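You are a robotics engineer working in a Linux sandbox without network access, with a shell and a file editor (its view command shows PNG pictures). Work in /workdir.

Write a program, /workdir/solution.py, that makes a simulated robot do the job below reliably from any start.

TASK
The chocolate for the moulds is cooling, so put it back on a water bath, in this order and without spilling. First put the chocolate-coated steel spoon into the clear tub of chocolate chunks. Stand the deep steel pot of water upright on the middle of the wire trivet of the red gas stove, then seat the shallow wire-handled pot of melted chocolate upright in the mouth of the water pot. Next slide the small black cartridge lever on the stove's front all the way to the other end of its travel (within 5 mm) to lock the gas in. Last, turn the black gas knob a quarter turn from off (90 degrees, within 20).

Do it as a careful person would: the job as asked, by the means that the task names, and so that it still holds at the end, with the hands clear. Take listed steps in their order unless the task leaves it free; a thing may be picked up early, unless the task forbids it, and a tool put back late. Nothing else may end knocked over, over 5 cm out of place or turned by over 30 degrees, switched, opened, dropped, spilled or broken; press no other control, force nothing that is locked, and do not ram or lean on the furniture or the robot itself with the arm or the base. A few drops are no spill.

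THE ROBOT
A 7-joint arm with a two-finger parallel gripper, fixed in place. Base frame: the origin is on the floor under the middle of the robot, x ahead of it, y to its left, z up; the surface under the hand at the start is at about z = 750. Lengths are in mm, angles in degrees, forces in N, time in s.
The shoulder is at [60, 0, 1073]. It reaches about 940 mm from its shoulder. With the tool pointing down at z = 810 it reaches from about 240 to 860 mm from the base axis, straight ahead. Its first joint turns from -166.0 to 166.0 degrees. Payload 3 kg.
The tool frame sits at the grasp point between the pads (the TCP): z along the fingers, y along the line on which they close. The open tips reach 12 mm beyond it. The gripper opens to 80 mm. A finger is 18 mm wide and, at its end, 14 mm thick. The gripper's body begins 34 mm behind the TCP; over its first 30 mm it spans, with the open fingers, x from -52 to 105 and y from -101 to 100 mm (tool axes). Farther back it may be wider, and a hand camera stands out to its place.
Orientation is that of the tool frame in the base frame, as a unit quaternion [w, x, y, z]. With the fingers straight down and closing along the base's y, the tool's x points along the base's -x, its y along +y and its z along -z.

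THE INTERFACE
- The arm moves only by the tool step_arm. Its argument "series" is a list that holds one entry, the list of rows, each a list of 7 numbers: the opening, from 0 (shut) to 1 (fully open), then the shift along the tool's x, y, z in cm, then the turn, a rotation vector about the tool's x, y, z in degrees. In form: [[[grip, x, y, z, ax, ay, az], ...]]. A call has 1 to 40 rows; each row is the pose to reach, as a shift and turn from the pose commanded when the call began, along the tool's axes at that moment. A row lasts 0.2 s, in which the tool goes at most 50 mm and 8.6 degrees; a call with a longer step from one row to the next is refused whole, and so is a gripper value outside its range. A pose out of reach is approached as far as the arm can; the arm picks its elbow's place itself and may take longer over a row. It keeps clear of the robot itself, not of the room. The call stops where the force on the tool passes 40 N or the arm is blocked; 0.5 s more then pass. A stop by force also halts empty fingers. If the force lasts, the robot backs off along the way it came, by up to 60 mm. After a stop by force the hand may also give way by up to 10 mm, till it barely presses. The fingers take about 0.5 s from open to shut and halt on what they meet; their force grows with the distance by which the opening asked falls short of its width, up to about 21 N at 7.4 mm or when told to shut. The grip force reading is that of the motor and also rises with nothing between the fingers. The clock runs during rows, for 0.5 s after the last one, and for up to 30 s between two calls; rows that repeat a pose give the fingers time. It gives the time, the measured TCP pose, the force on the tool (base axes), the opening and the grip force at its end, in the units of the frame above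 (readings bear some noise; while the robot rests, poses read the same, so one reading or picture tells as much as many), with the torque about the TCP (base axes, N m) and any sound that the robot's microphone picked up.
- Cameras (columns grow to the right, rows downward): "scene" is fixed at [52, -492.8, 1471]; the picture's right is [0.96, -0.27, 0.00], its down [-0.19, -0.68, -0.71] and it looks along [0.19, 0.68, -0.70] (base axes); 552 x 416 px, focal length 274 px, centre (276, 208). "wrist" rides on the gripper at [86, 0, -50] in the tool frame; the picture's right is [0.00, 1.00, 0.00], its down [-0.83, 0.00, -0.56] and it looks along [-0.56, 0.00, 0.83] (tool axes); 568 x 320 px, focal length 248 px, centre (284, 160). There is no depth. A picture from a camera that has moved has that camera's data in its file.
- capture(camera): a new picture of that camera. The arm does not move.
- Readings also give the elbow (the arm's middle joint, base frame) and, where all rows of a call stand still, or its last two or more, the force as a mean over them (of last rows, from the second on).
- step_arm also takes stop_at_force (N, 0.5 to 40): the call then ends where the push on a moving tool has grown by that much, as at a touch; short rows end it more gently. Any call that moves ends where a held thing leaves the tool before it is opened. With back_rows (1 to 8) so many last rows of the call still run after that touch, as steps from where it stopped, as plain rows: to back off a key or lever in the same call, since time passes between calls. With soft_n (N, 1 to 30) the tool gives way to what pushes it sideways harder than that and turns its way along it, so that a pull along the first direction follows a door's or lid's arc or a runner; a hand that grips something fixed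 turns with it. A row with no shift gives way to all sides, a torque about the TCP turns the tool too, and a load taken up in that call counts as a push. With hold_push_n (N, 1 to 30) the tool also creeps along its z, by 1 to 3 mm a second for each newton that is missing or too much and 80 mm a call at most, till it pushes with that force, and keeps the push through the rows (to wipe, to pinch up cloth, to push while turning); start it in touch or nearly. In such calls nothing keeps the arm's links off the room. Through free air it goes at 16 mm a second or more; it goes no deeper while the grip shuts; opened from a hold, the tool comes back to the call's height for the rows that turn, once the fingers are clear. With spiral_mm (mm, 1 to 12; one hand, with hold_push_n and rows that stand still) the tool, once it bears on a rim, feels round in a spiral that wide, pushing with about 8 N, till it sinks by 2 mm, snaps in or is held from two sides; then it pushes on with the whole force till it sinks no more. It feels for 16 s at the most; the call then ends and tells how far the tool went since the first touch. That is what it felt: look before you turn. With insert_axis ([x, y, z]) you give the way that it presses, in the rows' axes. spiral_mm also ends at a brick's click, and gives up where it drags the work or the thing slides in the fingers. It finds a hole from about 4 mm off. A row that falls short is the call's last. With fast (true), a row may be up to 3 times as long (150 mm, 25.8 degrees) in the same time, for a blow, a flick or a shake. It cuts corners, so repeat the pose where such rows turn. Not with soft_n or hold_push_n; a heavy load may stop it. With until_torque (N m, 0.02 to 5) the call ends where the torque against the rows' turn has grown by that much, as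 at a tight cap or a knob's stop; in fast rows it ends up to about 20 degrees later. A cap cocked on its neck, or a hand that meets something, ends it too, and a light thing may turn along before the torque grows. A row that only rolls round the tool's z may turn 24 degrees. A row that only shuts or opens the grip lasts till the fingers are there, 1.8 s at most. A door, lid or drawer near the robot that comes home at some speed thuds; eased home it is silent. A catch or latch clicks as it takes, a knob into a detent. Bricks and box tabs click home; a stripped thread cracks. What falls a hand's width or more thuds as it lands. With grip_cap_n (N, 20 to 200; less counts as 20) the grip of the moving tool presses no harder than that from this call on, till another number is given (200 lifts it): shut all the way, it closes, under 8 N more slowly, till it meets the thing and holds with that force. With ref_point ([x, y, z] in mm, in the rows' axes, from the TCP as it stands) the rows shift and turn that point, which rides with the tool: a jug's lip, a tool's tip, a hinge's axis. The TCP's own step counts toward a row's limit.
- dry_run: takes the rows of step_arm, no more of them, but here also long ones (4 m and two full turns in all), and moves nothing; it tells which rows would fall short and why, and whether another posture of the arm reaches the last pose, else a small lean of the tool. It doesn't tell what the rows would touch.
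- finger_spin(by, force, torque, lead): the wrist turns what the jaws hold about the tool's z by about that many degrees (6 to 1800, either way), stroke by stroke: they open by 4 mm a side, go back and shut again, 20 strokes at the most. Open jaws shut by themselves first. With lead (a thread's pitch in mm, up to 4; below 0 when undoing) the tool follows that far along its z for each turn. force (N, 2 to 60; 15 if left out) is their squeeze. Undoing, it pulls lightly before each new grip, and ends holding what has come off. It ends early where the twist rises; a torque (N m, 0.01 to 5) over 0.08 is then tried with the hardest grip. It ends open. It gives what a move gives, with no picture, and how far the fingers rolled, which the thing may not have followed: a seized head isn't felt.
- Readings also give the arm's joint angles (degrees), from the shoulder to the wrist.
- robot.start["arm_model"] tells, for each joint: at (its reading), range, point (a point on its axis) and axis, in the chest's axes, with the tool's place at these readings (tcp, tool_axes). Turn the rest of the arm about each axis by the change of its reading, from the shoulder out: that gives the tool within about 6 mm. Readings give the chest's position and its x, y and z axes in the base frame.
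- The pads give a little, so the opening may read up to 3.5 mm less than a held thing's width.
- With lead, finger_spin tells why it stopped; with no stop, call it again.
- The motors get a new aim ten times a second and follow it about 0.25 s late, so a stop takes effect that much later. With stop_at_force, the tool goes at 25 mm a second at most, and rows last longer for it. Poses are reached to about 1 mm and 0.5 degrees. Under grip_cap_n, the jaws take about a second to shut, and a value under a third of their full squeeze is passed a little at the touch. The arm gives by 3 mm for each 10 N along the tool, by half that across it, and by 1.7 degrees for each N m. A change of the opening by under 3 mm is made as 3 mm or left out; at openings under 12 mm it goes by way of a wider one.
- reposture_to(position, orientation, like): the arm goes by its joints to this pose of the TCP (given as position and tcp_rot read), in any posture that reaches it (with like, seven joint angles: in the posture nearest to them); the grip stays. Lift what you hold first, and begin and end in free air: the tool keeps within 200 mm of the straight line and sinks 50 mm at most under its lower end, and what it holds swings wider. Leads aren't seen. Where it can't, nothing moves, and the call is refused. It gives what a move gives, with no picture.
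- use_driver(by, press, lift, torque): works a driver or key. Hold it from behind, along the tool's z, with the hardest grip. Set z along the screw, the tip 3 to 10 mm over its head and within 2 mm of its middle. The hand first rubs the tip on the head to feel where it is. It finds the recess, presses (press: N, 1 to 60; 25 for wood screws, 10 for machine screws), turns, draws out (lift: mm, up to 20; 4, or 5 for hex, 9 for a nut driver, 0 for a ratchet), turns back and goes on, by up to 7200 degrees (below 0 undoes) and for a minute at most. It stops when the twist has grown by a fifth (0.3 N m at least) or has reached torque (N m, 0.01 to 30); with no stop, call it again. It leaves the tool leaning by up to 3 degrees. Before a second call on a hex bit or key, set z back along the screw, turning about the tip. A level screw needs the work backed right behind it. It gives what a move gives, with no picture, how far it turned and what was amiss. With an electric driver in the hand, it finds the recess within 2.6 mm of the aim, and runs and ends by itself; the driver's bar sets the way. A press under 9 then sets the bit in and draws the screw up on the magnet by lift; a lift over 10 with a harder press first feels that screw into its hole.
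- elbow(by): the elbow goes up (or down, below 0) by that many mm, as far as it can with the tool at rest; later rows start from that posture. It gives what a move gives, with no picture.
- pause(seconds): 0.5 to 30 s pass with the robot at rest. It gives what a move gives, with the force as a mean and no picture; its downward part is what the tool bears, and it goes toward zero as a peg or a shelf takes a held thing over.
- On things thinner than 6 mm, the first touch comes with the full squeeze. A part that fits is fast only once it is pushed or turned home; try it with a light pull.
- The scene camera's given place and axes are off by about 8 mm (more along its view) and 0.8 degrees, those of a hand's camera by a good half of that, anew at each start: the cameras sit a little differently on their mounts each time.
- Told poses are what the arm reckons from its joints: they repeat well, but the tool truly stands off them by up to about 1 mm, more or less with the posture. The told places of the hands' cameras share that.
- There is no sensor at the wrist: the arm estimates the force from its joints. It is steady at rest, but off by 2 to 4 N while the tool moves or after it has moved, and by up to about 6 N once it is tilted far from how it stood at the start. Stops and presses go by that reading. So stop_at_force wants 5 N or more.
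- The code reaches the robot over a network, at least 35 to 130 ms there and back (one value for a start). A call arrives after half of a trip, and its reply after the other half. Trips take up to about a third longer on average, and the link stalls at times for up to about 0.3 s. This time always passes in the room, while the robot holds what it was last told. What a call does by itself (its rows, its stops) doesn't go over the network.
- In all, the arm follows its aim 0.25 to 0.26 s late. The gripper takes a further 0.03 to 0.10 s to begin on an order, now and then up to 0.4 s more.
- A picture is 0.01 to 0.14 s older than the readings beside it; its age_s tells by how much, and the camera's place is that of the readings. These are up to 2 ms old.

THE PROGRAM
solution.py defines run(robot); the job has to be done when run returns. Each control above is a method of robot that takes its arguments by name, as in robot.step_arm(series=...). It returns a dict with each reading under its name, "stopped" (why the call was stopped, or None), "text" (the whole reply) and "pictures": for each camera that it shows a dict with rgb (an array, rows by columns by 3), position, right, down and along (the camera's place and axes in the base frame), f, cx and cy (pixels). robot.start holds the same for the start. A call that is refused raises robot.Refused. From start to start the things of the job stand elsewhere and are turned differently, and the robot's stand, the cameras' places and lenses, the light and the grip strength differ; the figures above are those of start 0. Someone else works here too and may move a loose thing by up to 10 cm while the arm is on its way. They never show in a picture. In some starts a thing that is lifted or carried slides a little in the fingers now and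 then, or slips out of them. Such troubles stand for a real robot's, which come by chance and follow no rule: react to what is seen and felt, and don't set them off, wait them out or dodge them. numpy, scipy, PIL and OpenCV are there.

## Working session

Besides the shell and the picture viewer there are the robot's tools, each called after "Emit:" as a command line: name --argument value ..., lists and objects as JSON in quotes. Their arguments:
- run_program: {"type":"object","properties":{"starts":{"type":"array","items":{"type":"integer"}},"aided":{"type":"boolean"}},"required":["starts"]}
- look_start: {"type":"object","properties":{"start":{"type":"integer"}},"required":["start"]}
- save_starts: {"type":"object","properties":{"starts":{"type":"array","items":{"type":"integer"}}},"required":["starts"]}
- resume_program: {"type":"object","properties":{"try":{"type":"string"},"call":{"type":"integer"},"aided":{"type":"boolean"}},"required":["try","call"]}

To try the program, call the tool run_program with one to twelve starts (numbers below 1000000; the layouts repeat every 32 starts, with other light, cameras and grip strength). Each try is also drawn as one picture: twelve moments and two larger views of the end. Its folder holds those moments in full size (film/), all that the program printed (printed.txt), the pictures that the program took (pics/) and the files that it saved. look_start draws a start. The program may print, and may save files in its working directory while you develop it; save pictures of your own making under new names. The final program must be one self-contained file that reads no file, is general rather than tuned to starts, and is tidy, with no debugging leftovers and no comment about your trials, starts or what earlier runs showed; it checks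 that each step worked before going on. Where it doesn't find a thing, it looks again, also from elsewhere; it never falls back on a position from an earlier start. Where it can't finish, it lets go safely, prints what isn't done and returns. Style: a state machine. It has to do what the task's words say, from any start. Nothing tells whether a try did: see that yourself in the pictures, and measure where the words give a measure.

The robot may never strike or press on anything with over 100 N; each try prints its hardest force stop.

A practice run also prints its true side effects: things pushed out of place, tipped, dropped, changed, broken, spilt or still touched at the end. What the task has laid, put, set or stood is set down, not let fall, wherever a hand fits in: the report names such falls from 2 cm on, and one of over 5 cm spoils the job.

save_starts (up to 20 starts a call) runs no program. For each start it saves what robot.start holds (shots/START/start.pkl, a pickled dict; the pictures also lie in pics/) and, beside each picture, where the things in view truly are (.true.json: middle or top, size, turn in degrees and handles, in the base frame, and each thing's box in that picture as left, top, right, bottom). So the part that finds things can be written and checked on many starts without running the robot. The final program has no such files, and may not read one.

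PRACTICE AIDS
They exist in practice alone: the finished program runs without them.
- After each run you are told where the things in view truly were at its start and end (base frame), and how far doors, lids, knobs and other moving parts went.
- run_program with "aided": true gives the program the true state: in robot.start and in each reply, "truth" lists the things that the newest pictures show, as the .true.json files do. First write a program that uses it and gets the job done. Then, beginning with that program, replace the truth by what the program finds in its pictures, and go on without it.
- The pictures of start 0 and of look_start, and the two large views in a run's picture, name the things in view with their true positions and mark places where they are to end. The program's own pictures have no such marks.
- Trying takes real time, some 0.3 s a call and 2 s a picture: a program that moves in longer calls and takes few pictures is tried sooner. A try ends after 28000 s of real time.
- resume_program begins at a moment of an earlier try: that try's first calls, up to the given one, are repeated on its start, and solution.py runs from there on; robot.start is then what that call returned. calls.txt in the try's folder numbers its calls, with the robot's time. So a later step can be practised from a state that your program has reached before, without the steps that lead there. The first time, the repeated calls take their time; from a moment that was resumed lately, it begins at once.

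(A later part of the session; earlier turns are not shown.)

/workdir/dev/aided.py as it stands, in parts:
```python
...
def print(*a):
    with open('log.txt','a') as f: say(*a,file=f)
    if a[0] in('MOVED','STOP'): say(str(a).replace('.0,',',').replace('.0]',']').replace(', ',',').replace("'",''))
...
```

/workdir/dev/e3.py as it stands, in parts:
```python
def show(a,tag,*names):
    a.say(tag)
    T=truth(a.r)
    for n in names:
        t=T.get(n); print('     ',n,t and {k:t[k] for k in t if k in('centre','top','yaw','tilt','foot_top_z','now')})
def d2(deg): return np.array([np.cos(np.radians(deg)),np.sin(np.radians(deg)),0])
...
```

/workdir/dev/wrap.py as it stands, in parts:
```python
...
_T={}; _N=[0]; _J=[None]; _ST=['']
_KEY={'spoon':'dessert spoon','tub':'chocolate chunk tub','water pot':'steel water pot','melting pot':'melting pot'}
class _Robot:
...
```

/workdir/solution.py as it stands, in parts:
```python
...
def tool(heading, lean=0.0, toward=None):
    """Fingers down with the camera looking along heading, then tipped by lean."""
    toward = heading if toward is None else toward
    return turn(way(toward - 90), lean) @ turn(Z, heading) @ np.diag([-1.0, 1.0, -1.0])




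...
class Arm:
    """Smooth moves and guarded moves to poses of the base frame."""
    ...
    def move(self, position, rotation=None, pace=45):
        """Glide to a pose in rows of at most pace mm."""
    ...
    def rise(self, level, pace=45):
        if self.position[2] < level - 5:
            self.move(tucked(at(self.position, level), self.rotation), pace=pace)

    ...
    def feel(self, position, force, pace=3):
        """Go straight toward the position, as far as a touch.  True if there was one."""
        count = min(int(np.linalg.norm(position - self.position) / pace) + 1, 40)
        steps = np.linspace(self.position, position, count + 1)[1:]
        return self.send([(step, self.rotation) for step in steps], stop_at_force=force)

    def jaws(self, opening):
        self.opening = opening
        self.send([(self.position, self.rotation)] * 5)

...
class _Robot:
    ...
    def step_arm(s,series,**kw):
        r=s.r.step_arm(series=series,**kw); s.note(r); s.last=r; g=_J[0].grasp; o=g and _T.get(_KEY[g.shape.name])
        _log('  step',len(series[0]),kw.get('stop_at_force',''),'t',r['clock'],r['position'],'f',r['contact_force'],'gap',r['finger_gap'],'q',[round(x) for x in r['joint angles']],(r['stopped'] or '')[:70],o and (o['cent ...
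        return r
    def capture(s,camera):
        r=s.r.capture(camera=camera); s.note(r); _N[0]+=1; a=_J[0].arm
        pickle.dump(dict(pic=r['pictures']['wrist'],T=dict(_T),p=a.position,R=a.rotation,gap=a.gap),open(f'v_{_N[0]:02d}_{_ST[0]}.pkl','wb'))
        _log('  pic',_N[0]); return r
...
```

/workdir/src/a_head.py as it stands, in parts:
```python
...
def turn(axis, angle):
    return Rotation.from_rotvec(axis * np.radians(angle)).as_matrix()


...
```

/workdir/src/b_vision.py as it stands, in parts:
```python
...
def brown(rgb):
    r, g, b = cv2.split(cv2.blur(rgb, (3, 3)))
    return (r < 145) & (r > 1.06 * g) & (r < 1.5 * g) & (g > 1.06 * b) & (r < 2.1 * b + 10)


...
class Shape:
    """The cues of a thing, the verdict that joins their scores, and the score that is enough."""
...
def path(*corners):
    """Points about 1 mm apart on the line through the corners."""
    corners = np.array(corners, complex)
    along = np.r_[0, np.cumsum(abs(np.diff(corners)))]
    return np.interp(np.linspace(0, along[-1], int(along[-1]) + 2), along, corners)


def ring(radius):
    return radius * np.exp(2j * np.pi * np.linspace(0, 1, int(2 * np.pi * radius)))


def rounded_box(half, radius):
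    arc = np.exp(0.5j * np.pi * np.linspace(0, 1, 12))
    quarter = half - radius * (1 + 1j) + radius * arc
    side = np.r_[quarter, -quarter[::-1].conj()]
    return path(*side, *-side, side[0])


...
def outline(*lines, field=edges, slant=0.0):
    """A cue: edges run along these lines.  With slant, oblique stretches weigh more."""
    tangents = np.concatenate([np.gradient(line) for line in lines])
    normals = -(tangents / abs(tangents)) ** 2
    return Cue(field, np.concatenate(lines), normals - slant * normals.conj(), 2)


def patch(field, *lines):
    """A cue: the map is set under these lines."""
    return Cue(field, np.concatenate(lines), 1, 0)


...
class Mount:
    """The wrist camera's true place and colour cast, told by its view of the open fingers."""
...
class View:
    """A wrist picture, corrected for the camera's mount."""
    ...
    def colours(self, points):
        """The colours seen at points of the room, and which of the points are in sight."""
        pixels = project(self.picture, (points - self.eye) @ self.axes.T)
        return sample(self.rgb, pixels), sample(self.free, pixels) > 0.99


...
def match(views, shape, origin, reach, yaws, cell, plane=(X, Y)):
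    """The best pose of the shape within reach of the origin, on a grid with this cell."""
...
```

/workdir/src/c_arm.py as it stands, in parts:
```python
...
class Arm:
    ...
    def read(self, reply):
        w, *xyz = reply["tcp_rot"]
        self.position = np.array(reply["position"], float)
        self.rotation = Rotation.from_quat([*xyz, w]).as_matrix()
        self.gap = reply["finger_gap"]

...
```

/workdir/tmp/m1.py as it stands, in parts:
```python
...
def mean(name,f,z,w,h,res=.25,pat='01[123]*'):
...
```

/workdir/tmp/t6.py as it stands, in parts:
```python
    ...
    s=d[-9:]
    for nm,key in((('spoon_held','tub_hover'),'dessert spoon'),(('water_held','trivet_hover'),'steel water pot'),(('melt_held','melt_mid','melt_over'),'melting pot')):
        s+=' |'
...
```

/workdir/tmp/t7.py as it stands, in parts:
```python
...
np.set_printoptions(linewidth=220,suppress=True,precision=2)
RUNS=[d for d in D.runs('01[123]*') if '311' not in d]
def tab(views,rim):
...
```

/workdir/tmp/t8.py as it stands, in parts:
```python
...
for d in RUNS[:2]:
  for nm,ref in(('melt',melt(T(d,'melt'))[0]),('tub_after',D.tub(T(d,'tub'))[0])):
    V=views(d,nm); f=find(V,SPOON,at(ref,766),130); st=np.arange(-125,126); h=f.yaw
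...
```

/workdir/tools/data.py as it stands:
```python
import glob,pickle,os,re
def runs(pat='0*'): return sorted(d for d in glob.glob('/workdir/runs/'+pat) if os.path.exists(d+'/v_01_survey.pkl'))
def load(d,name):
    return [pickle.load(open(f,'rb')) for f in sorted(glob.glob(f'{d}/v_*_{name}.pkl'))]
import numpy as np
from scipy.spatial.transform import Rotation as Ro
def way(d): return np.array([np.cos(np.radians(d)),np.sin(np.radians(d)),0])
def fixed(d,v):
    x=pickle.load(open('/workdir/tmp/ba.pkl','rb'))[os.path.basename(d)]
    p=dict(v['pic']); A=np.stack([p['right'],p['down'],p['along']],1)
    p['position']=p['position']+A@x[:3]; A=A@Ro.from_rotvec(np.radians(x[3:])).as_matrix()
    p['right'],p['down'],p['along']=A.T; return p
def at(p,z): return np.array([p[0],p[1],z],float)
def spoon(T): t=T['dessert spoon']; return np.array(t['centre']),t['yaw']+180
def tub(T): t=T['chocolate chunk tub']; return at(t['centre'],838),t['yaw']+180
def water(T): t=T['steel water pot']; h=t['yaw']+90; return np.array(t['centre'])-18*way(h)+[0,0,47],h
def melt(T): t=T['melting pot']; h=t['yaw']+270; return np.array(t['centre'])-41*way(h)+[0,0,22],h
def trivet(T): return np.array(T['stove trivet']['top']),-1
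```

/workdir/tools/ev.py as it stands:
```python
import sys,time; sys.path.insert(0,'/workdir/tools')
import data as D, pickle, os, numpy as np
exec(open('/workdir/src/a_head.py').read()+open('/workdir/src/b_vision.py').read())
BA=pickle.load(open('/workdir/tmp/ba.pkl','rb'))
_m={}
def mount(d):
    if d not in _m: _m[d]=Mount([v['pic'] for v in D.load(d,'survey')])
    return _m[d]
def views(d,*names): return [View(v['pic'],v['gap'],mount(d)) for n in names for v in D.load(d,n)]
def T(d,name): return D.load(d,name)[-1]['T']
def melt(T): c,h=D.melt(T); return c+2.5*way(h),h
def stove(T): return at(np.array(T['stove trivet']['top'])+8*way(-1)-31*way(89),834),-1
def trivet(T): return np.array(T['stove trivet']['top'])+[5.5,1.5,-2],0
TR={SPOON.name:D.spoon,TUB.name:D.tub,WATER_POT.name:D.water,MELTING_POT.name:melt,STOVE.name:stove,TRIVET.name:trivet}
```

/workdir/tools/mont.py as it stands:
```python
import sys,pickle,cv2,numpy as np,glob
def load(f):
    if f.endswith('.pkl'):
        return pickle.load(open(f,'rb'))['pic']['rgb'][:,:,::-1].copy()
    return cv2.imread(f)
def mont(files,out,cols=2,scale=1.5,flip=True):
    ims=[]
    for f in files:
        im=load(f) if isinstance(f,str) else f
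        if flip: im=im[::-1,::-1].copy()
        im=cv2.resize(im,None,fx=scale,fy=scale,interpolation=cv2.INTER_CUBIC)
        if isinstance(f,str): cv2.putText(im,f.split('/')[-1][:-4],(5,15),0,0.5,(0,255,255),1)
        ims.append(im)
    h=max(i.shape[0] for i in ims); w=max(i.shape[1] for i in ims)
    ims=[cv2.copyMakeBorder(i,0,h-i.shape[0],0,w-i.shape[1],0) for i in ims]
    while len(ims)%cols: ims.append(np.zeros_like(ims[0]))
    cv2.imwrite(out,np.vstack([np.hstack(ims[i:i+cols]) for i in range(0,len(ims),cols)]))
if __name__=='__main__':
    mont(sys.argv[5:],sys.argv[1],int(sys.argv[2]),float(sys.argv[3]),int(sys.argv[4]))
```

```bash
cd /workdir && cut -c1-170 runs/014_start2001/log.txt | grep -v 'reach 16' | sed 's/ q \[[^]]*\]//' | head -190; grep 'reach 16' runs/014_start2001/log.txt
```

```text
== survey
  step 6  t 1.8 [339.3,75.1,1150] f [1,-0.7,-1.1] gap 80.0  
  pic 1
  step 12  t 5.0 [297.1,-165.9,1150] f [1.5,1.3,0.5] gap 80.0  
  pic 2
  step 8  t 7.4 [513.6,-210.9,1151.2] f [-1.9,0.3,-1] gap 80.0  
  pic 3
  step 8  t 9.8 [559.2,0.1,1149.7] f [-0.8,-2.7,0.7] gap 80.0  
  pic 4
  step 8  t 12.1 [512,210.5,1151.8] f [-0.4,0.4,-1.1] gap 80.0  
  pic 5
    match stove 5 reach 650 [818,-130,834] 0.0 0.49
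    match trivet 5 reach 650 [816,-98,863] 0.0 0.45
    match tub 5 reach 650 [848,246,837] 96.0 0.58
    match spoon 5 reach 650 [630,-2,766] 90.0 0.34
    match melting pot 5 reach 650 [628,284,806] 168.0 0.38
    match water pot 5 reach 650 [350,64,844] 0.0 0.45
  step 16  t 24.7 [788.9,-113,1014.4] f [0.6,-0.5,-1.3] gap 80.0  
  step 2  t 25.7 [790.5,-112.1,997.8] f [0.8,-0.3,0.5] gap 80.0  
  pic 6
  step 11  t 28.7 [786.7,-137.3,997.1] f [2.8,-0.1,0.2] gap 80.0  
  pic 7
    match stove 2 reach 8 [814,-130,834] -1.0 0.53
  step 2  t 30.4 [783.3,-136.5,1014.9] f [2.6,-1.8,-1.9] gap 80.0  
  step 14  t 33.9 [787.3,250.7,1013] f [-0.9,-1.4,0.1] gap 80.0  
  step 2  t 34.9 [788.7,250.8,992.6] f [0.7,-1,1] gap 80.0  
  pic 8
  step 11  t 37.9 [800.9,208,991] f [-1.4,1.4,1.4] gap 80.0  
  pic 9
    match tub 2 reach 8 [845,246,837] 95.5 0.57
== take_spoon
  step 2  t 39.3 [801,207.9,1014.8] f [-0.7,-1.4,-2.2] gap 80.0  
  step 15  t 43.1 [622.7,0.7,1016.3] f [1.8,2,-3.6] gap 80.0  
  step 3  t 44.4 [621.6,1.8,931.7] f [0.7,0.4,0.8] gap 80.0  
  pic 10
  step 11  t 47.4 [620.6,-5.2,931.6] f [3,-1.8,-0.4] gap 80.0  
  pic 11
    match spoon 2 reach 130 [630,-2,766] 93.0 0.31
    match spoon 2 reach 8 [630,-2,766] 92.5 0.32
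  step 17  t 52.1 [630.3,2.3,889.2] f [0.6,-1.1,0.8] gap 80.0  
  pic 12
    match spoon 1 reach 8 [626,-2,766] 90.0 0.40
    room -36.67
    room -9.862
    room -42.679
    room 8.519
    room -42.451
    room 8.519
  step 12  t 55.4 [624.4,-21.8,838.9] f [-2.6,0.3,-2.5] gap 25.8  
  step 22 8 t 60.4 [625,-21.6,774.6] f [-0.3,-0.8,0.8] gap 25.8  
  step 5  t 62.3 [624.7,-22.8,774.7] f [-0.1,-0.6,0.5] gap 1.8  
  step 8  t 64.5 [625,-22.3,804.6] f [-4.2,-0.6,-2.2] gap 1.8  ([621,-2,799],-81,63)
  step 13  t 67.8 [624.6,-22.6,945.3] f [-2.3,-1,-2.7] gap 1.8  ([621,-2,939],-81,63)
== lay_spoon
  step 22  t 72.8 [825.4,200.5,947.8] f [-2.6,-1.3,0] gap 1.8  ([827,221,942],-96,62)
  pic 13
    match tub 1 reach 8 [844,246,837] 96.0 0.49
  step 6  t 74.9 [833.7,228.2,888.5] f [-2.5,0,0.3] gap 1.8  ([835,249,882],-96,63)
  step 16 5 t 79.1 [833.2,228,847.1] f [-3.5,-1.2,0] gap 1.8 stopped in row 16: the force on the tool changed by as much as was ask ([835,249,84
  step 5  t 80.9 [833.9,228.3,852] f [-1.6,0.5,6.6] gap 25.0  ([836,248,825],-93,16)
  step 9  t 83.4 [833.4,227.8,911.5] f [-1.3,-2.2,-0.8] gap 25.8  
  step 2  t 84.6 [833.1,228,917.5] f [-1.8,-1,-0.6] gap 25.8  
== check_spoon
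  step 11  t 87.4 [802.4,207.6,991.1] f [0.7,1.7,-1.4] gap 80.0  
  pic 14
    change 0.24
== take_water_pot
  step 2  t 88.7 [801.5,208,1015.3] f [0,0.9,-1.4] gap 80.0  
  step 16  t 92.5 [787.2,-82.5,1026.3] f [2.5,1.6,-1.7] gap 80.0  
  pic 15
  step 11  t 95.6 [785.2,-105.8,1025.6] f [1.4,1.7,-0.7] gap 80.0  
  pic 16
    match trivet 2 reach 8 [813,-97,863] 0.0 0.50
  step 17  t 99.8 [339.6,63,1015.3] f [2.8,-0.1,-1.7] gap 80.0  
  step 2  t 100.9 [340.8,65.8,1010] f [0.9,-2.9,-1.5] gap 80.0  
  pic 17
  step 11  t 103.9 [342.5,59.2,1010.1] f [1.8,0.6,1] gap 80.0  
  pic 18
    match water pot 2 reach 8 [351,66,844] 0.0 0.64
    match water pot's handle 2 reach 2 [351,68,835] -160.0 0.35
  step 7  t 106.8 [341.6,63.4,934.6] f [0.9,0.9,-0.6] gap 80.0  
  pic 19
    match water pot 1 reach 8 [351,66,844] -160.0 0.68
  step 5  t 108.6 [371.2,12,888.5] f [-1,1.4,-1] gap 44.0  
  step 22 8 t 113.7 [371,11.8,825] f [0.4,1.1,-0.3] gap 44.0  
  step 5  t 115.5 [371.1,11.8,825] f [-0.8,-1.3,2.7] gap 5.2  
  step 8  t 117.7 [370.2,12,854.5] f [-0.4,0.9,-7.5] gap 4.5  ([334,56,822],107,4)
  step 11  t 120.6 [370.1,12.3,979] f [-1.3,-1.8,-7.3] gap 4.5  ([334,56,947],107,4)
== stand_water_pot
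  step 24  t 126.0 [564.2,-39.4,978.5] f [-0.2,0.8,-5.1] gap 4.5  ([584,14,947],48,3)
  step 24  t 131.7 [759.7,-90.1,978.8] f [-0.2,-0.6,-4.3] gap 4.5  ([817,-79,950],-10,1)
  step 17 6 t 135.5 [760,-90.1,940.3] f [-2,-1,-3.9] gap 4.5 stopped in row 16: the force on the tool changed by as much as was ask ([818,-79,91
  step 5  t 137.4 [760.1,-90.1,940.4] f [-1.7,-0.8,-2.3] gap 44.5  ([818,-79,912],-10,0)
  step 9  t 139.8 [759.6,-90.4,1004.7] f [-0.1,0.3,-3.5] gap 44.5  
== check_water_pot
  step 16  t 143.7 [775.5,-76.3,1119.8] f [0.4,-0.2,-0.1] gap 80.0  
  pic 20
  step 11  t 146.7 [771.5,-107.7,1118.9] f [1.3,0.8,0.8] gap 80.0  
  pic 21
    match water pot 2 reach 8 [816,-98,959] 0.0 0.55
    match water pot's handle 2 reach 2 [814,-96,950] 80.0 0.18
== take_melting_pot
  step 16  t 151.4 [619.9,283.9,1013.6] f [1.3,-1.8,0.8] gap 80.0  
  step 2  t 152.4 [618.2,282.8,971.1] f [1.5,0.8,1.3] gap 80.0  
  pic 22
  step 11  t 155.4 [622.1,276.9,971.9] f [0.7,0.2,-1] gap 80.0  
  pic 23
    match melting pot 2 reach 8 [628,286,806] 169.5 0.50
  step 30  t 163.1 [548.7,301.3,904.8] f [-1.4,1.9,-0.7] gap 80.0  
  pic 24
    match melting pot 1 reach 8 [625,287,806] 170.5 0.55
  step 3  t 164.6 [546.4,299.5,869.6] f [-1.6,-1.2,0.7] gap 62.0  
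  step 22 8 t 169.7 [545.6,300.4,804.2] f [-1.4,0.9,-0.4] gap 62.0  
  step 5  t 172.0 [545.4,300.4,804.4] f [-1.2,0.8,-0.5] gap 35.5  
  step 8  t 174.2 [545.8,300.1,833.9] f [-2.9,2,-4.8] gap 35.5  ([587,293,814],-100,3)
  step 19  t 178.7 [545.4,301.5,1044.5] f [-2.9,-1.9,-4.5] gap 35.5  ([587,294,1024],-100,3)
== seat_melting_pot
  step 30  t 185.3 [748,-57.1,1044.3] f [-2.4,0.2,-2.5] gap 35.5  ([784,-78,1024],-120,3)
  pic 25
  step 2  t 186.9 [740,-53.5,1045.3] f [-2,-1.9,-1.5] gap 35.5  ([776,-74,1025],-120,3)
  step 30 6 t 193.3 [740.4,-53.9,967.2] f [-2.5,-0.8,-1.2] gap 35.5 stopped in row 29: the force on the tool changed by as much as was ask (
  step 5  t 195.2 [740.4,-54,967.3] f [-1.4,-1.3,0] gap 61.5  ([777,-75,947],-120,2)
  step 9  t 197.6 [740.7,-53.9,1031.8] f [-3,-1.3,-2.1] gap 61.5  
== check_melting_pot
  step 22  t 202.7 [756.9,-63.7,1079.7] f [-1.6,-0.6,-0.5] gap 79.5  
  step 22  t 207.8 [773.6,-73.2,1127.9] f [-2.2,0.8,-1.7] gap 79.5  
  pic 26
  step 11  t 210.8 [768.1,-110.8,1127.9] f [1,-1,-0.1] gap 79.5  
  pic 27
    match melting pot 2 reach 8 [810,-94,969] 150.5 0.41
== lock_cartridge
  step 10  t 214.3 [605.9,-232.7,1015.3] f [0.6,1.7,-1.2] gap 79.5  
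  step 6  t 216.2 [607,-233.3,855.9] f [-1.7,1,-0.6] gap 79.5  
  pic 28
    match control panel 1 reach 12 [677.1,-207.1,798.5] 0.0 0.75
  step 3  t 217.7 [655.1,-261.9,849.5] f [-2.4,1,-2.1] gap 0.0  
  step 11 14 t 220.6 [656.4,-262.6,808.6] f [-3.7,-0.9,4.4] gap 0.0  
  step 9 8 t 223.3 [656.6,-263.7,803.1] f [-2.2,0.3,-0.1] gap 0.0 stopped in row 9: the force on the tool changed by as much as was aske 
  step 2  t 224.4 [652.2,-261.5,846.8] f [-1.2,-1.7,-1.8] gap 0.0  
  step 2  t 225.4 [606.3,-234.8,856.5] f [-2.3,-3.2,-0.1] gap 79.8  
  pic 29
    match control panel 1 reach 12 [677.2,-206.1,798.5] 0.0 0.71
== turn_knob
  step 2  t 226.8 [607.6,-232.6,855.8] f [-2.1,-1.1,-2.1] gap 79.8  
  pic 30
    match control panel 1 reach 12 [677.1,-206.6,799] 0.0 0.73
  step 3  t 228.2 [649.7,-191,837] f [-1.5,-0.2,-0.6] gap 55.8  
  step 13 15 t 231.7 [651.1,-185.8,802.1] f [-3.2,-4.4,0.5] gap 56.2  
  step 7  t 233.8 [650.3,-205.7,799.3] f [-2.8,0.4,-1.2] gap 55.8  
  step 5  t 236.0 [650,-206.5,799.7] f [-4.1,-2.7,-0.8] gap 9.0  
  step 5  t 237.8 [650.8,-205.4,799.8] f [-2.7,-0.8,-0.8] gap 40.0  
  step 2  t 238.9 [616.6,-205.2,837.6] f [-1,0.2,-1.7] gap 40.0  
  step 2  t 240.3 [606.5,-233.2,856.8] f [-2.6,-1.9,-2.3] gap 80.0  
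  pic 31
    match control panel 1 reach 12 [677.1,-206.6,799] 0.0 0.74
== withdraw
  step 7  t 242.7 [506.7,-231.7,1005.9] f [1.5,0,-1] gap 80.0  
    match melting pot 1 reach 16 [817.6,-97.3,1051.9] 150.0 0.14
    match melting pot 1 reach 16 [817.6,-96.3,1049.9] 150.0 0.16
    match melting pot 1 reach 16 [817.6,-95.3,1047.9] 150.0 0.18
    match melting pot 1 reach 16 [816.6,-96.3,1045.9] 150.0 0.18
    match melting pot 1 reach 16 [815.6,-96.3,1043.9] 150.0 0.15
    match melting pot 1 reach 16 [821.6,-100.3,1041.9] 150.0 0.14
    match melting pot 1 reach 16 [821.6,-99.3,1039.9] 150.0 0.15
    match melting pot 1 reach 16 [820.6,-99.3,1037.9] 150.0 0.15
    match melting pot 1 reach 16 [819.6,-100.3,1035.9] 150.0 0.16
    match melting pot 1 reach 16 [818.6,-100.3,1033.9] 150.0 0.16
    match melting pot 1 reach 16 [822.6,-103.3,1031.9] 150.0 0.17
    match melting pot 1 reach 16 [822.6,-102.3,1029.9] 150.0 0.15
    match melting pot 1 reach 16 [822.6,-102.3,1027.9] 150.0 0.17
    match melting pot 1 reach 16 [823.6,-101.3,1025.9] 150.0 0.19
```

```bash
cd /workdir && sed -i 's/v_01_survey.pkl/v_01_survey.pkl/' tools/data.py && cat > tmp/t11.py <<'E'
exec(open('tools/ev.py').read())
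from mont import mont
d='/workdir/runs/014_start2001'
m=Mount([v['pic'] for v in D.load(d,'survey')[:5]])
b=D.load(d,'survey')[-1]; a=D.load(d,'check_spoon')[0]
B,A=View(b['pic'],80,m),View(a['pic'],80,m)
inside = np.mgrid[-100:101, -75:76, -15:-14].reshape(3, 201, 151).T @ turn(Z, 96).T+[844,246,837]
o,n=B.colours(inside)[0],A.colours(inside)[0]
r=cv2.GaussianBlur(np.log((n+25)/(o+25)).mean(2),(0,0),1.5)
u=lambda x:cv2.resize(np.clip(x,0,255).astype(np.uint8)[:,:,::-1].copy(),None,fx=2,fy=2)
ims=[u(o*1.3),u(n*1.3),u(np.dstack([128+r*200]*3))]
for dd,nm in((d,'seat_melting_pot'),(D.runs('013*')[0],'melt_grip'),(D.runs('013*')[3],'melt_grip')):
    v=D.load(dd,nm)[0]; V=View(v['pic'],v['gap'],m if dd==d else mount(dd)); c,h=melt(v['T']); st=np.arange(-75,76,.4)
    g=c+st[None,:,None]*way(h)+st[:,None,None]*way(h+90); rgb,seen=V.colours(g); im=np.clip(rgb*1.3,0,255).astype(np.uint8)[:,:,::-1].copy()
    for R in(52.5,64.5):
        for p in ring(R)[::6]: cv2.circle(im,(int((p.real+75)/.4),int((p.imag+75)/.4)),1,(0,255,0),-1)
    ims.append(im)
mont(ims,'tmp/m.png',3,1.0,0)
E
python3 tmp/t11.py
```

```text
(no output)
```

View /workdir/tmp/m.png

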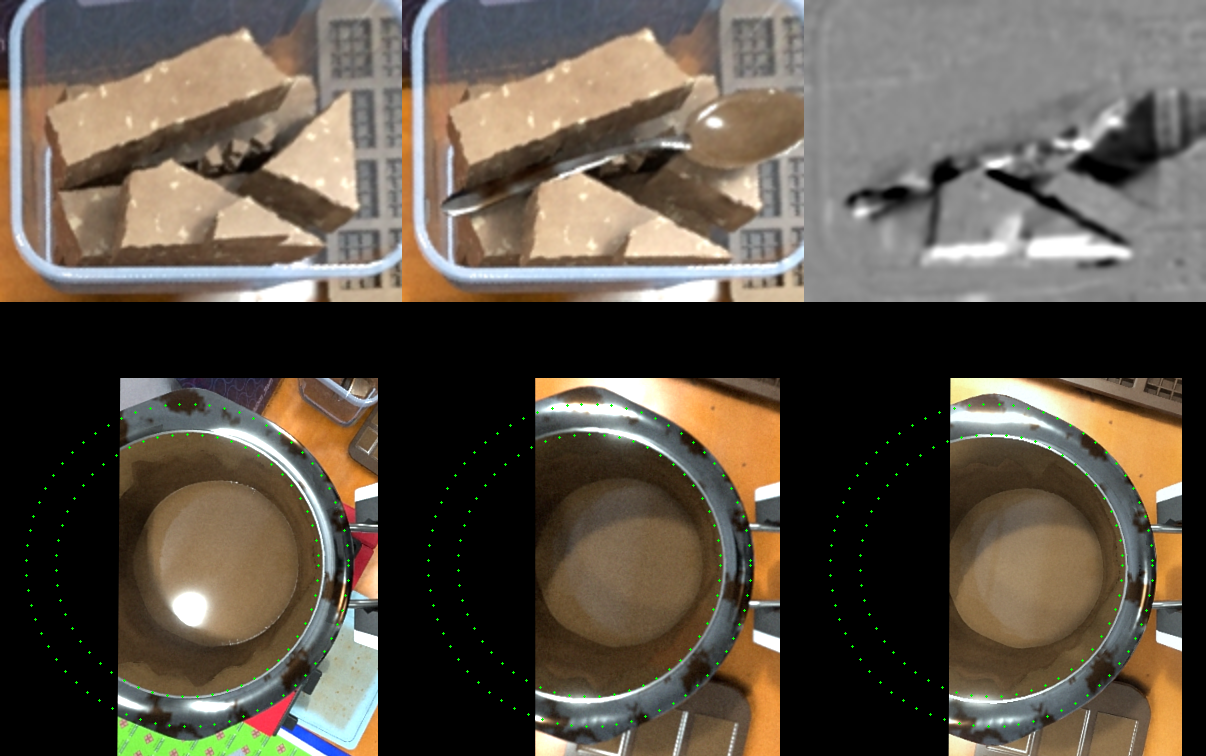

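```bash
cd /workdir && cat > tmp/t12.py <<'E'
exec(open('tools/ev.py').read())
np.set_printoptions(linewidth=220,suppress=True,precision=2)
d='/workdir/runs/014_start2001'
T0=D.load(d,'survey')[-1]['T']; T1=D.load(d,'check_spoon')[0]['T']
for k in T1:
    if ('choc' in k or 'spoon' in k) and 'centre' in T1[k]: print(k,[T0[k][x] for x in('centre','yaw','tilt','foot_top_z')] if k in T0 else '',[T1[k][x] for x in('centre','yaw','tilt','foot_top_z')])
for dd in D.runs('013*')[:6]:
    t=T(dd,'tub_after'); print([t['dessert spoon'][x] for x in('yaw','tilt','foot_top_z')],np.subtract(t['dessert spoon']['centre'],t['chocolate chunk tub']['centre']))
def notbrown(rgb): return ~brown(rgb)
arc=lambda r:ring(r)[np.r_[-int(r*1.9):int(r*1.9)]]
for nm,S in (('edges',Shape('r',0,0,[0],[outline(arc(53.5),arc(55),field=faint_edges)],lambda a:a)),
   ('edge+col',Shape('r',0,0,[0],[outline(arc(54),field=faint_edges),patch(brown,arc(51.5)),patch(brown,arc(56.5))],lambda a,b,c:np.maximum(a,0)*np.maximum(b-c,0))),
   ('2edge+col',Shape('r',0,0,[0],[outline(arc(54),ring(65.5)[np.r_[-65:65]],field=faint_edges),patch(brown,arc(51.5)),patch(brown,arc(56.5))],lambda a,b,c:np.maximum(a,0)*np.maximum(b-c,0)))):
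  for view in('melt_grip','melt_over'):
    L=[]
    for dd in D.runs('01[123]*'):
        if '311' in dd: continue
        V=views(dd,view); c,h=melt(T(dd,view))
        f=max((match(V,S,c-s*Z,16,[h],1.) for s in range(-12,21,2)),key=lambda f:f.score)
        e=f.place-c; L.append([e@way(h),e@way(h+90),e[2],f.score])
    L=np.array(L); print(nm,view,L.mean(0),L.std(0),L.min(0),L.max(0))
E
python3 tmp/t12.py
```

```text
dessert spoon [[628.0, -1.0, 764.0], -89.0, 1, [755.0, 774.0]] [[836.0, 248.0, 825.0], -93.0, 15, [798.0, 852.0]]
chocolate chunk tub [[844.0, 246.0, 794.0], -84.0, 0, [750.0, 838.0]] [[844.0, 245.0, 794.0], -85.0, 0, [750.0, 838.0]]
pointed chocolate chunk [[801.0, 257.0, 834.0], -85.0, 0, [829.0, 840.0]] [[791.0, 261.0, 834.0], -82.0, 0, [829.0, 840.0]]
chocolate slab [[814.0, 252.0, 816.0], -85.0, 0, [804.0, 829.0]] [[866.0, 250.0, 791.0], -85.0, 0, [779.0, 804.0]]
dark chocolate pack [[962.0, 186.0, 826.0], -91.0, 76, [750.0, 902.0]] [[962.0, 186.0, 826.0], -91.0, 76, [750.0, 902.0]]
long chocolate shard [[864.0, 227.0, 822.0], -82.0, 8, [802.0, 843.0]] [[864.0, 227.0, 822.0], -81.0, 8, [802.0, 843.0]]
chocolate wedge [[835.0, 295.0, 815.0], -85.0, 0, [804.0, 827.0]] [[835.0, 295.0, 815.0], -85.0, 0, [804.0, 827.0]]
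chocolate chip [[850.0, 282.0, 813.0], 60.0, 0, [810.0, 816.0]] [[846.0, 268.0, 807.0], -40.0, 0, [804.0, 810.0]]
[-92.0, 17, [797.0, 853.0]] [-9.  1. 31.]
[-93.0, 15, [798.0, 852.0]] [-8.  2. 31.]
[-93.0, 15, [798.0, 852.0]] [-8.  0. 31.]
[-92.0, 17, [798.0, 852.0]] [-9.  1. 31.]
[-91.0, 21, [797.0, 854.0]] [-10.   1.  31.]
[-92.0, 16, [798.0, 852.0]] [-9.  1. 31.]
edges melt_grip [-0.58 -0.15 -2.2   0.66] [0.75 1.06 0.87 0.02] [-1.97 -2.81 -4.    0.62] [1.46 1.82 0.   0.69]
edges melt_over [-0.19 -0.28 -0.6   0.65] [0.45 0.86 1.11 0.02] [-0.87 -3.11 -4.    0.6 ] [0.58 0.87 0.   0.69]
edge+col melt_grip [-0.38 -0.42 -2.7   0.76] [0.67 1.06 0.95 0.09] [-1.3  -2.81 -4.    0.44] [ 1.46  1.82 -2.    0.84]
edge+col melt_over [-0.23 -0.31 -0.6   0.76] [0.47 0.86 1.11 0.03] [-0.87 -3.11 -4.    0.72] [0.58 0.87 0.   0.84]
2edge+col melt_grip [-0.23 -0.45 -2.5   0.56] [0.7  1.03 0.87 0.05] [-1.3  -2.81 -4.    0.42] [ 1.46  1.82 -2.    0.62]
2edge+col melt_over [-0.19 -0.28 -0.6   0.61] [0.45 0.86 1.11 0.03] [-0.87 -3.11 -4.    0.57] [0.58 0.87 0.   0.68]
```

```bash
cd /workdir && sed -n 1,200p runs/014_start2001/calls.txt | cut -c1-110 | sed -n 36,48p; python3 - <<'E'
import sys; sys.path.insert(0,'/workdir/tools')
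import data as D
T=D.load('/workdir/runs/014_start2001','survey')[-1]['T']
for k,t in T.items():
    if 'choc' in k and 'centre' in t and t['centre'][0]>780 and 150<t['centre'][1]<340: print(k,t['centre'],t['size'],t['yaw'],t['tilt'],t['foot_top_z'])
E
cat > tmp/t13.py <<'E'
exec(open('tools/ev.py').read())
from mont import mont
ims=[]
for d in D.runs('013*')[1:2]:
  for nm,z in(('tub',830),('tub_hover',830),('tub_after2',830)):
    V=views(d,nm)[0]; c,h=D.tub(T(d,nm)); st=np.arange(-110,111,.4)
    g=at(c,z)+st[None,:,None]*way(h)+st[75:-75,None,None]*way(h+90); rgb,seen=V.colours(g); im=np.clip(rgb*1.2,0,255).astype(np.uint8)[:,:,::-1].copy()
    for p in rounded_box(89.5+63j,22)[::5]: cv2.circle(im,(int((p.real+110)/.4),int((p.imag+80)/.4)),1,(0,255,0),-1)
    cv2.drawMarker(im,(275,200),(0,0,255)); ims.append(im)
mont(ims,'tmp/m.png',3,1.0,0)
E
python3 tmp/t13.py
```

```text
36 73.0 s capture
37 74.9 s step_arm
38 79.1 s step_arm
39 80.9 s step_arm
40 83.4 s step_arm
41 84.6 s step_arm
42 87.4 s step_arm
43 87.6 s capture
44 88.7 s step_arm
45 92.5 s step_arm
46 92.7 s capture
47 95.6 s step_arm
48 95.7 s capture
chocolate chunk tub [844.0, 246.0, 794.0] [190.0, 138.0, 88.0] -84.0 0 [750.0, 838.0]
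pointed chocolate chunk [801.0, 257.0, 834.0] [40.0, 22.0, 11.0] -85.0 0 [829.0, 840.0]
chocolate slab [814.0, 252.0, 816.0] [106.0, 47.0, 25.0] -85.0 0 [804.0, 829.0]
dark chocolate pack [962.0, 186.0, 826.0] [310.0, 150.0, 26.0] -91.0 76 [750.0, 902.0]
long chocolate shard [864.0, 227.0, 822.0] [119.0, 67.0, 22.0] -82.0 8 [802.0, 843.0]
chocolate wedge [835.0, 295.0, 815.0] [53.0, 68.0, 23.0] -85.0 0 [804.0, 827.0]
chocolate chip [850.0, 282.0, 813.0] [13.0, 9.0, 6.0] 60.0 0 [810.0, 816.0]
```

View /workdir/tmp/m.png

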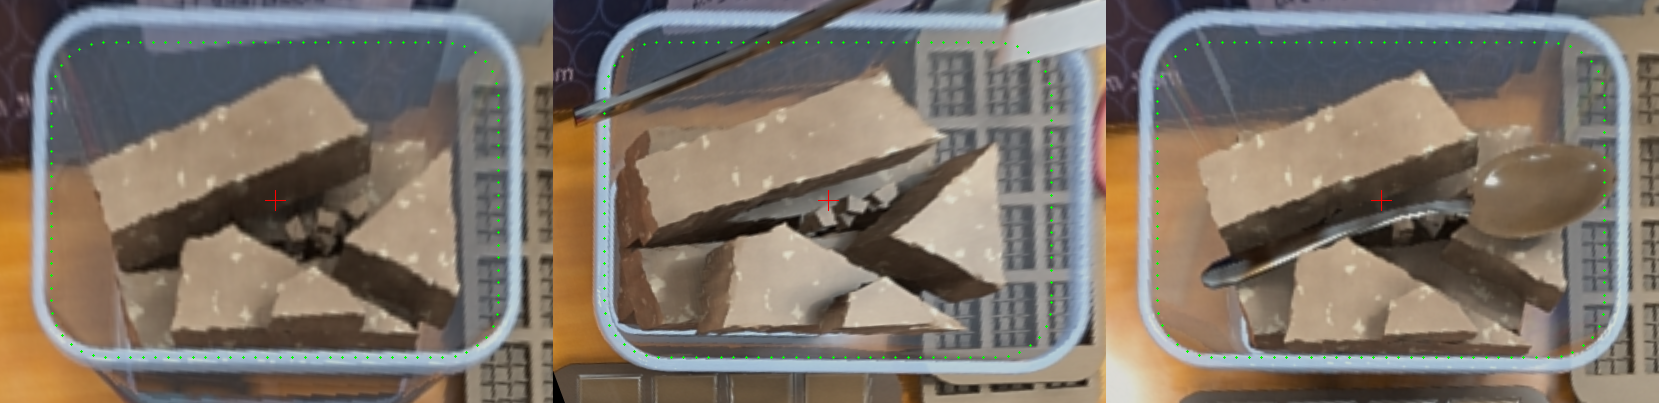

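```bash
cd /workdir && cat > dev/rel.py <<'E'

def run(robot):
    ang,near,back,op=PARAM
    a=Arm(robot); a.opening=0; c=np.array([844,246,837.]); across=96; heading=across-ang
    p=c-near*way(across-90)-back*way(heading)+11*Z; R=tool(heading,28,heading-90)
    def show(tag):
        r=robot.step_arm(series=[[[a.opening/80,0,0,0,0,0,0]]]); T={t['name']:t for t in robot.capture(camera='wrist')['truth']}
        print(tag,r['position'],r['contact_force'],[[T[k][x] for x in('centre','yaw','tilt')] for k in('dessert spoon','pointed chocolate chunk') if k in T])
    a.move(p+40*Z,R,20); a.feel(p-12*Z,5); show('down'); a.jaws(op); show('open'); a.rise(a.position[2]+65,12); show('up')
E
(cat src/*.py; echo "PARAM=(28,2,18,14)"; cat dev/rel.py) > solution.py
```

```text
(no output)
```

Emit:
resume_program --try "014_start2001" --call 35 --aided true

```text
start 2001: the program ran to its end; ended at 86 s after 10 calls; force stops 0; side effects: none; picture: runs/015_start2001/film.png
truly, at the start (base frame, mm): dessert spoon middle [628.0, -1.0, 764.0], turned -89.0 degrees; chocolate chunk tub middle [844.0, 246.0, 794.0], turned -84.0 degrees; steel water pot middle [332.0, 60.0, 797.0], turned 108.0 degrees; stove trivet top [806.0, -99.0, 865.0], turned -90.0 degrees; melting pot middle [588.0, 293.0, 784.0], turned -100.0 degrees; water bath top [350.0, 66.0, 790.0], turned 130.0 degrees; cartridge lever middle [669.0, -263.0, 818.0], slid to 0.0 (shut 0.0, open 34.0); gas knob middle [669.0, -207.0, 798.0], turned to 0.0 degrees (shut 0.0, open 170.0); filled mould middle [589.0, 125.0, 753.0], turned 2.0 degrees; wire trivet middle [812.0, -91.0, 853.0], turned -90.0 degrees; pointed chocolate chunk middle [801.0, 257.0, 834.0], turned -85.0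 degrees; filled mould middle [727.0, 234.0, 753.0], turned 4.0 degrees; chopping board middle [608.0, -175.0, 754.0], turned -93.0 degrees
truly, at the end (base frame, mm): dessert spoon middle [841.0, 247.0, 825.0], turned -98.0 degrees; chocolate chunk tub middle [844.0, 246.0, 794.0], turned -85.0 degrees; steel water pot middle [332.0, 60.0, 797.0], turned 108.0 degrees; melting pot middle [588.0, 293.0, 784.0], turned -100.0 degrees; water bath top [350.0, 66.0, 790.0], turned 130.0 degrees; gas knob middle [669.0, -207.0, 798.0], turned to 0.0 degrees (shut 0.0, open 170.0); pointed chocolate chunk middle [798.0, 260.0, 834.0], turned -85.0 degrees; long chocolate shard middle [864.0, 227.0, 822.0], turned -82.0 degrees; chocolate slab middle [811.0, 254.0, 816.0], turned -85.0 degrees; chocolate chip middle [842.0, 254.0, 813.0], turned 160.0 degrees; chocolate chip middle [846.0, 268.0, 813.0], turned 110.0 degrees; chocolate chip middle [842.0, 254.0, 807.0], turned 10.0 degrees; chocolate chip middle [846.0, 268.0, 807.0], turned -40.0 degrees; chocolate chip middle [850.0, 282.0, 813.0], turned 60.0 degrees; chocolate chip middle [850.0, 282.0, 807.0], turned -90.0 degrees; chocolate wedge middle [835.0, 296.0, 815.0], turned -85.0 degrees
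truly, parts that move: cartridge lever slides from 0 (shut) to 34 (open) mm: 0 at the start, 0 to 0 on the way, 0 at the end; gas knob turns from 0 (shut) to 170 (open) degrees: 0 at the start, 0 to 0 on the way, 0 at the end; cartridge cover turns from 0 (shut) to 100 (open) degrees: -0 at the start, -0 to -0 on the way, -0 at the end
down [835.5, 228.5, 847.3] [-2.7, -0.1, -0.8] [[[839.0, 249.0, 841.0], -103.0, 63], [[801.0, 258.0, 834.0], -85.0, 0]]
open [835.6, 229.0, 849.2] [-1.5, -2.3, 3.1] [[[841.0, 247.0, 825.0], -98.0, 14], [[798.0, 259.0, 834.0], -85.0, 0]]
up [834.6, 229.2, 911.7] [-1.9, 0.7, -1.5] [[[841.0, 247.0, 825.0], -98.0, 13], [[798.0, 260.0, 834.0], -85.0, 0]]
```

```bash
cd /workdir && (cat src/*.py; echo "PARAM=(33,-1,18,14)"; cat dev/rel.py) > solution.py
```

```text
(no output)
```

Emit:
resume_program --try "014_start2001" --call 35 --aided true

```text
start 2001: the program ran to its end; ended at 86 s after 10 calls; force stops 0; side effects: none; picture: runs/016_start2001/film.png
truly, at the start (base frame, mm): dessert spoon middle [628.0, -1.0, 764.0], turned -89.0 degrees; chocolate chunk tub middle [844.0, 246.0, 794.0], turned -84.0 degrees; steel water pot middle [332.0, 60.0, 797.0], turned 108.0 degrees; stove trivet top [806.0, -99.0, 865.0], turned -90.0 degrees; melting pot middle [588.0, 293.0, 784.0], turned -100.0 degrees; water bath top [350.0, 66.0, 790.0], turned 130.0 degrees; cartridge lever middle [669.0, -263.0, 818.0], slid to 0.0 (shut 0.0, open 34.0); gas knob middle [669.0, -207.0, 798.0], turned to 0.0 degrees (shut 0.0, open 170.0); filled mould middle [589.0, 125.0, 753.0], turned 2.0 degrees; wire trivet middle [812.0, -91.0, 853.0], turned -90.0 degrees; pointed chocolate chunk middle [801.0, 257.0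, 834.0], turned -85.0 degrees; filled mould middle [727.0, 234.0, 753.0], turned 4.0 degrees; chopping board middle [608.0, -175.0, 754.0], turned -93.0 degrees
truly, at the end (base frame, mm): dessert spoon middle [847.0, 251.0, 825.0], turned -103.0 degrees; chocolate chunk tub middle [844.0, 246.0, 794.0], turned -85.0 degrees; steel water pot middle [332.0, 60.0, 797.0], turned 108.0 degrees; melting pot middle [588.0, 293.0, 784.0], turned -100.0 degrees; water bath top [350.0, 66.0, 790.0], turned 130.0 degrees; gas knob middle [669.0, -207.0, 798.0], turned to 0.0 degrees (shut 0.0, open 170.0); pointed chocolate chunk middle [797.0, 259.0, 834.0], turned -85.0 degrees; long chocolate shard middle [865.0, 227.0, 822.0], turned -82.0 degrees; chocolate slab middle [810.0, 254.0, 816.0], turned -85.0 degrees; chocolate chip middle [842.0, 254.0, 813.0], turned 160.0 degrees; chocolate chip middle [844.0, 268.0, 813.0], turned 110.0 degrees; chocolate chip middle [842.0, 255.0, 807.0], turned 10.0 degrees; chocolate chip middle [845.0, 268.0, 807.0], turned -41.0 degrees; chocolate chip middle [850.0, 282.0, 813.0], turned 60.0 degrees; chocolate chip middle [850.0, 282.0, 807.0], turned -90.0 degrees; chocolate wedge middle [835.0, 296.0, 815.0], turned -84.0 degrees
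truly, parts that move: cartridge lever slides from 0 (shut) to 34 (open) mm: 0 at the start, 0 to 0 on the way, 0 at the end; gas knob turns from 0 (shut) to 170 (open) degrees: 0 at the start, 0 to 0 on the way, 0 at the end
down [837.1, 229.8, 847.2] [-2.1, -1.5, -0.2] [[[843.0, 250.0, 841.0], -108.0, 63], [[801.0, 257.0, 834.0], -85.0, 0]]
open [837.4, 230.0, 849.3] [-2.4, -2.3, 2.7] [[[847.0, 251.0, 825.0], -103.0, 22], [[798.0, 259.0, 834.0], -85.0, 0]]
up [836.8, 230.3, 911.8] [-2.0, 0.0, -1.4] [[[847.0, 251.0, 825.0], -103.0, 22], [[797.0, 259.0, 834.0], -85.0, 0]]
```

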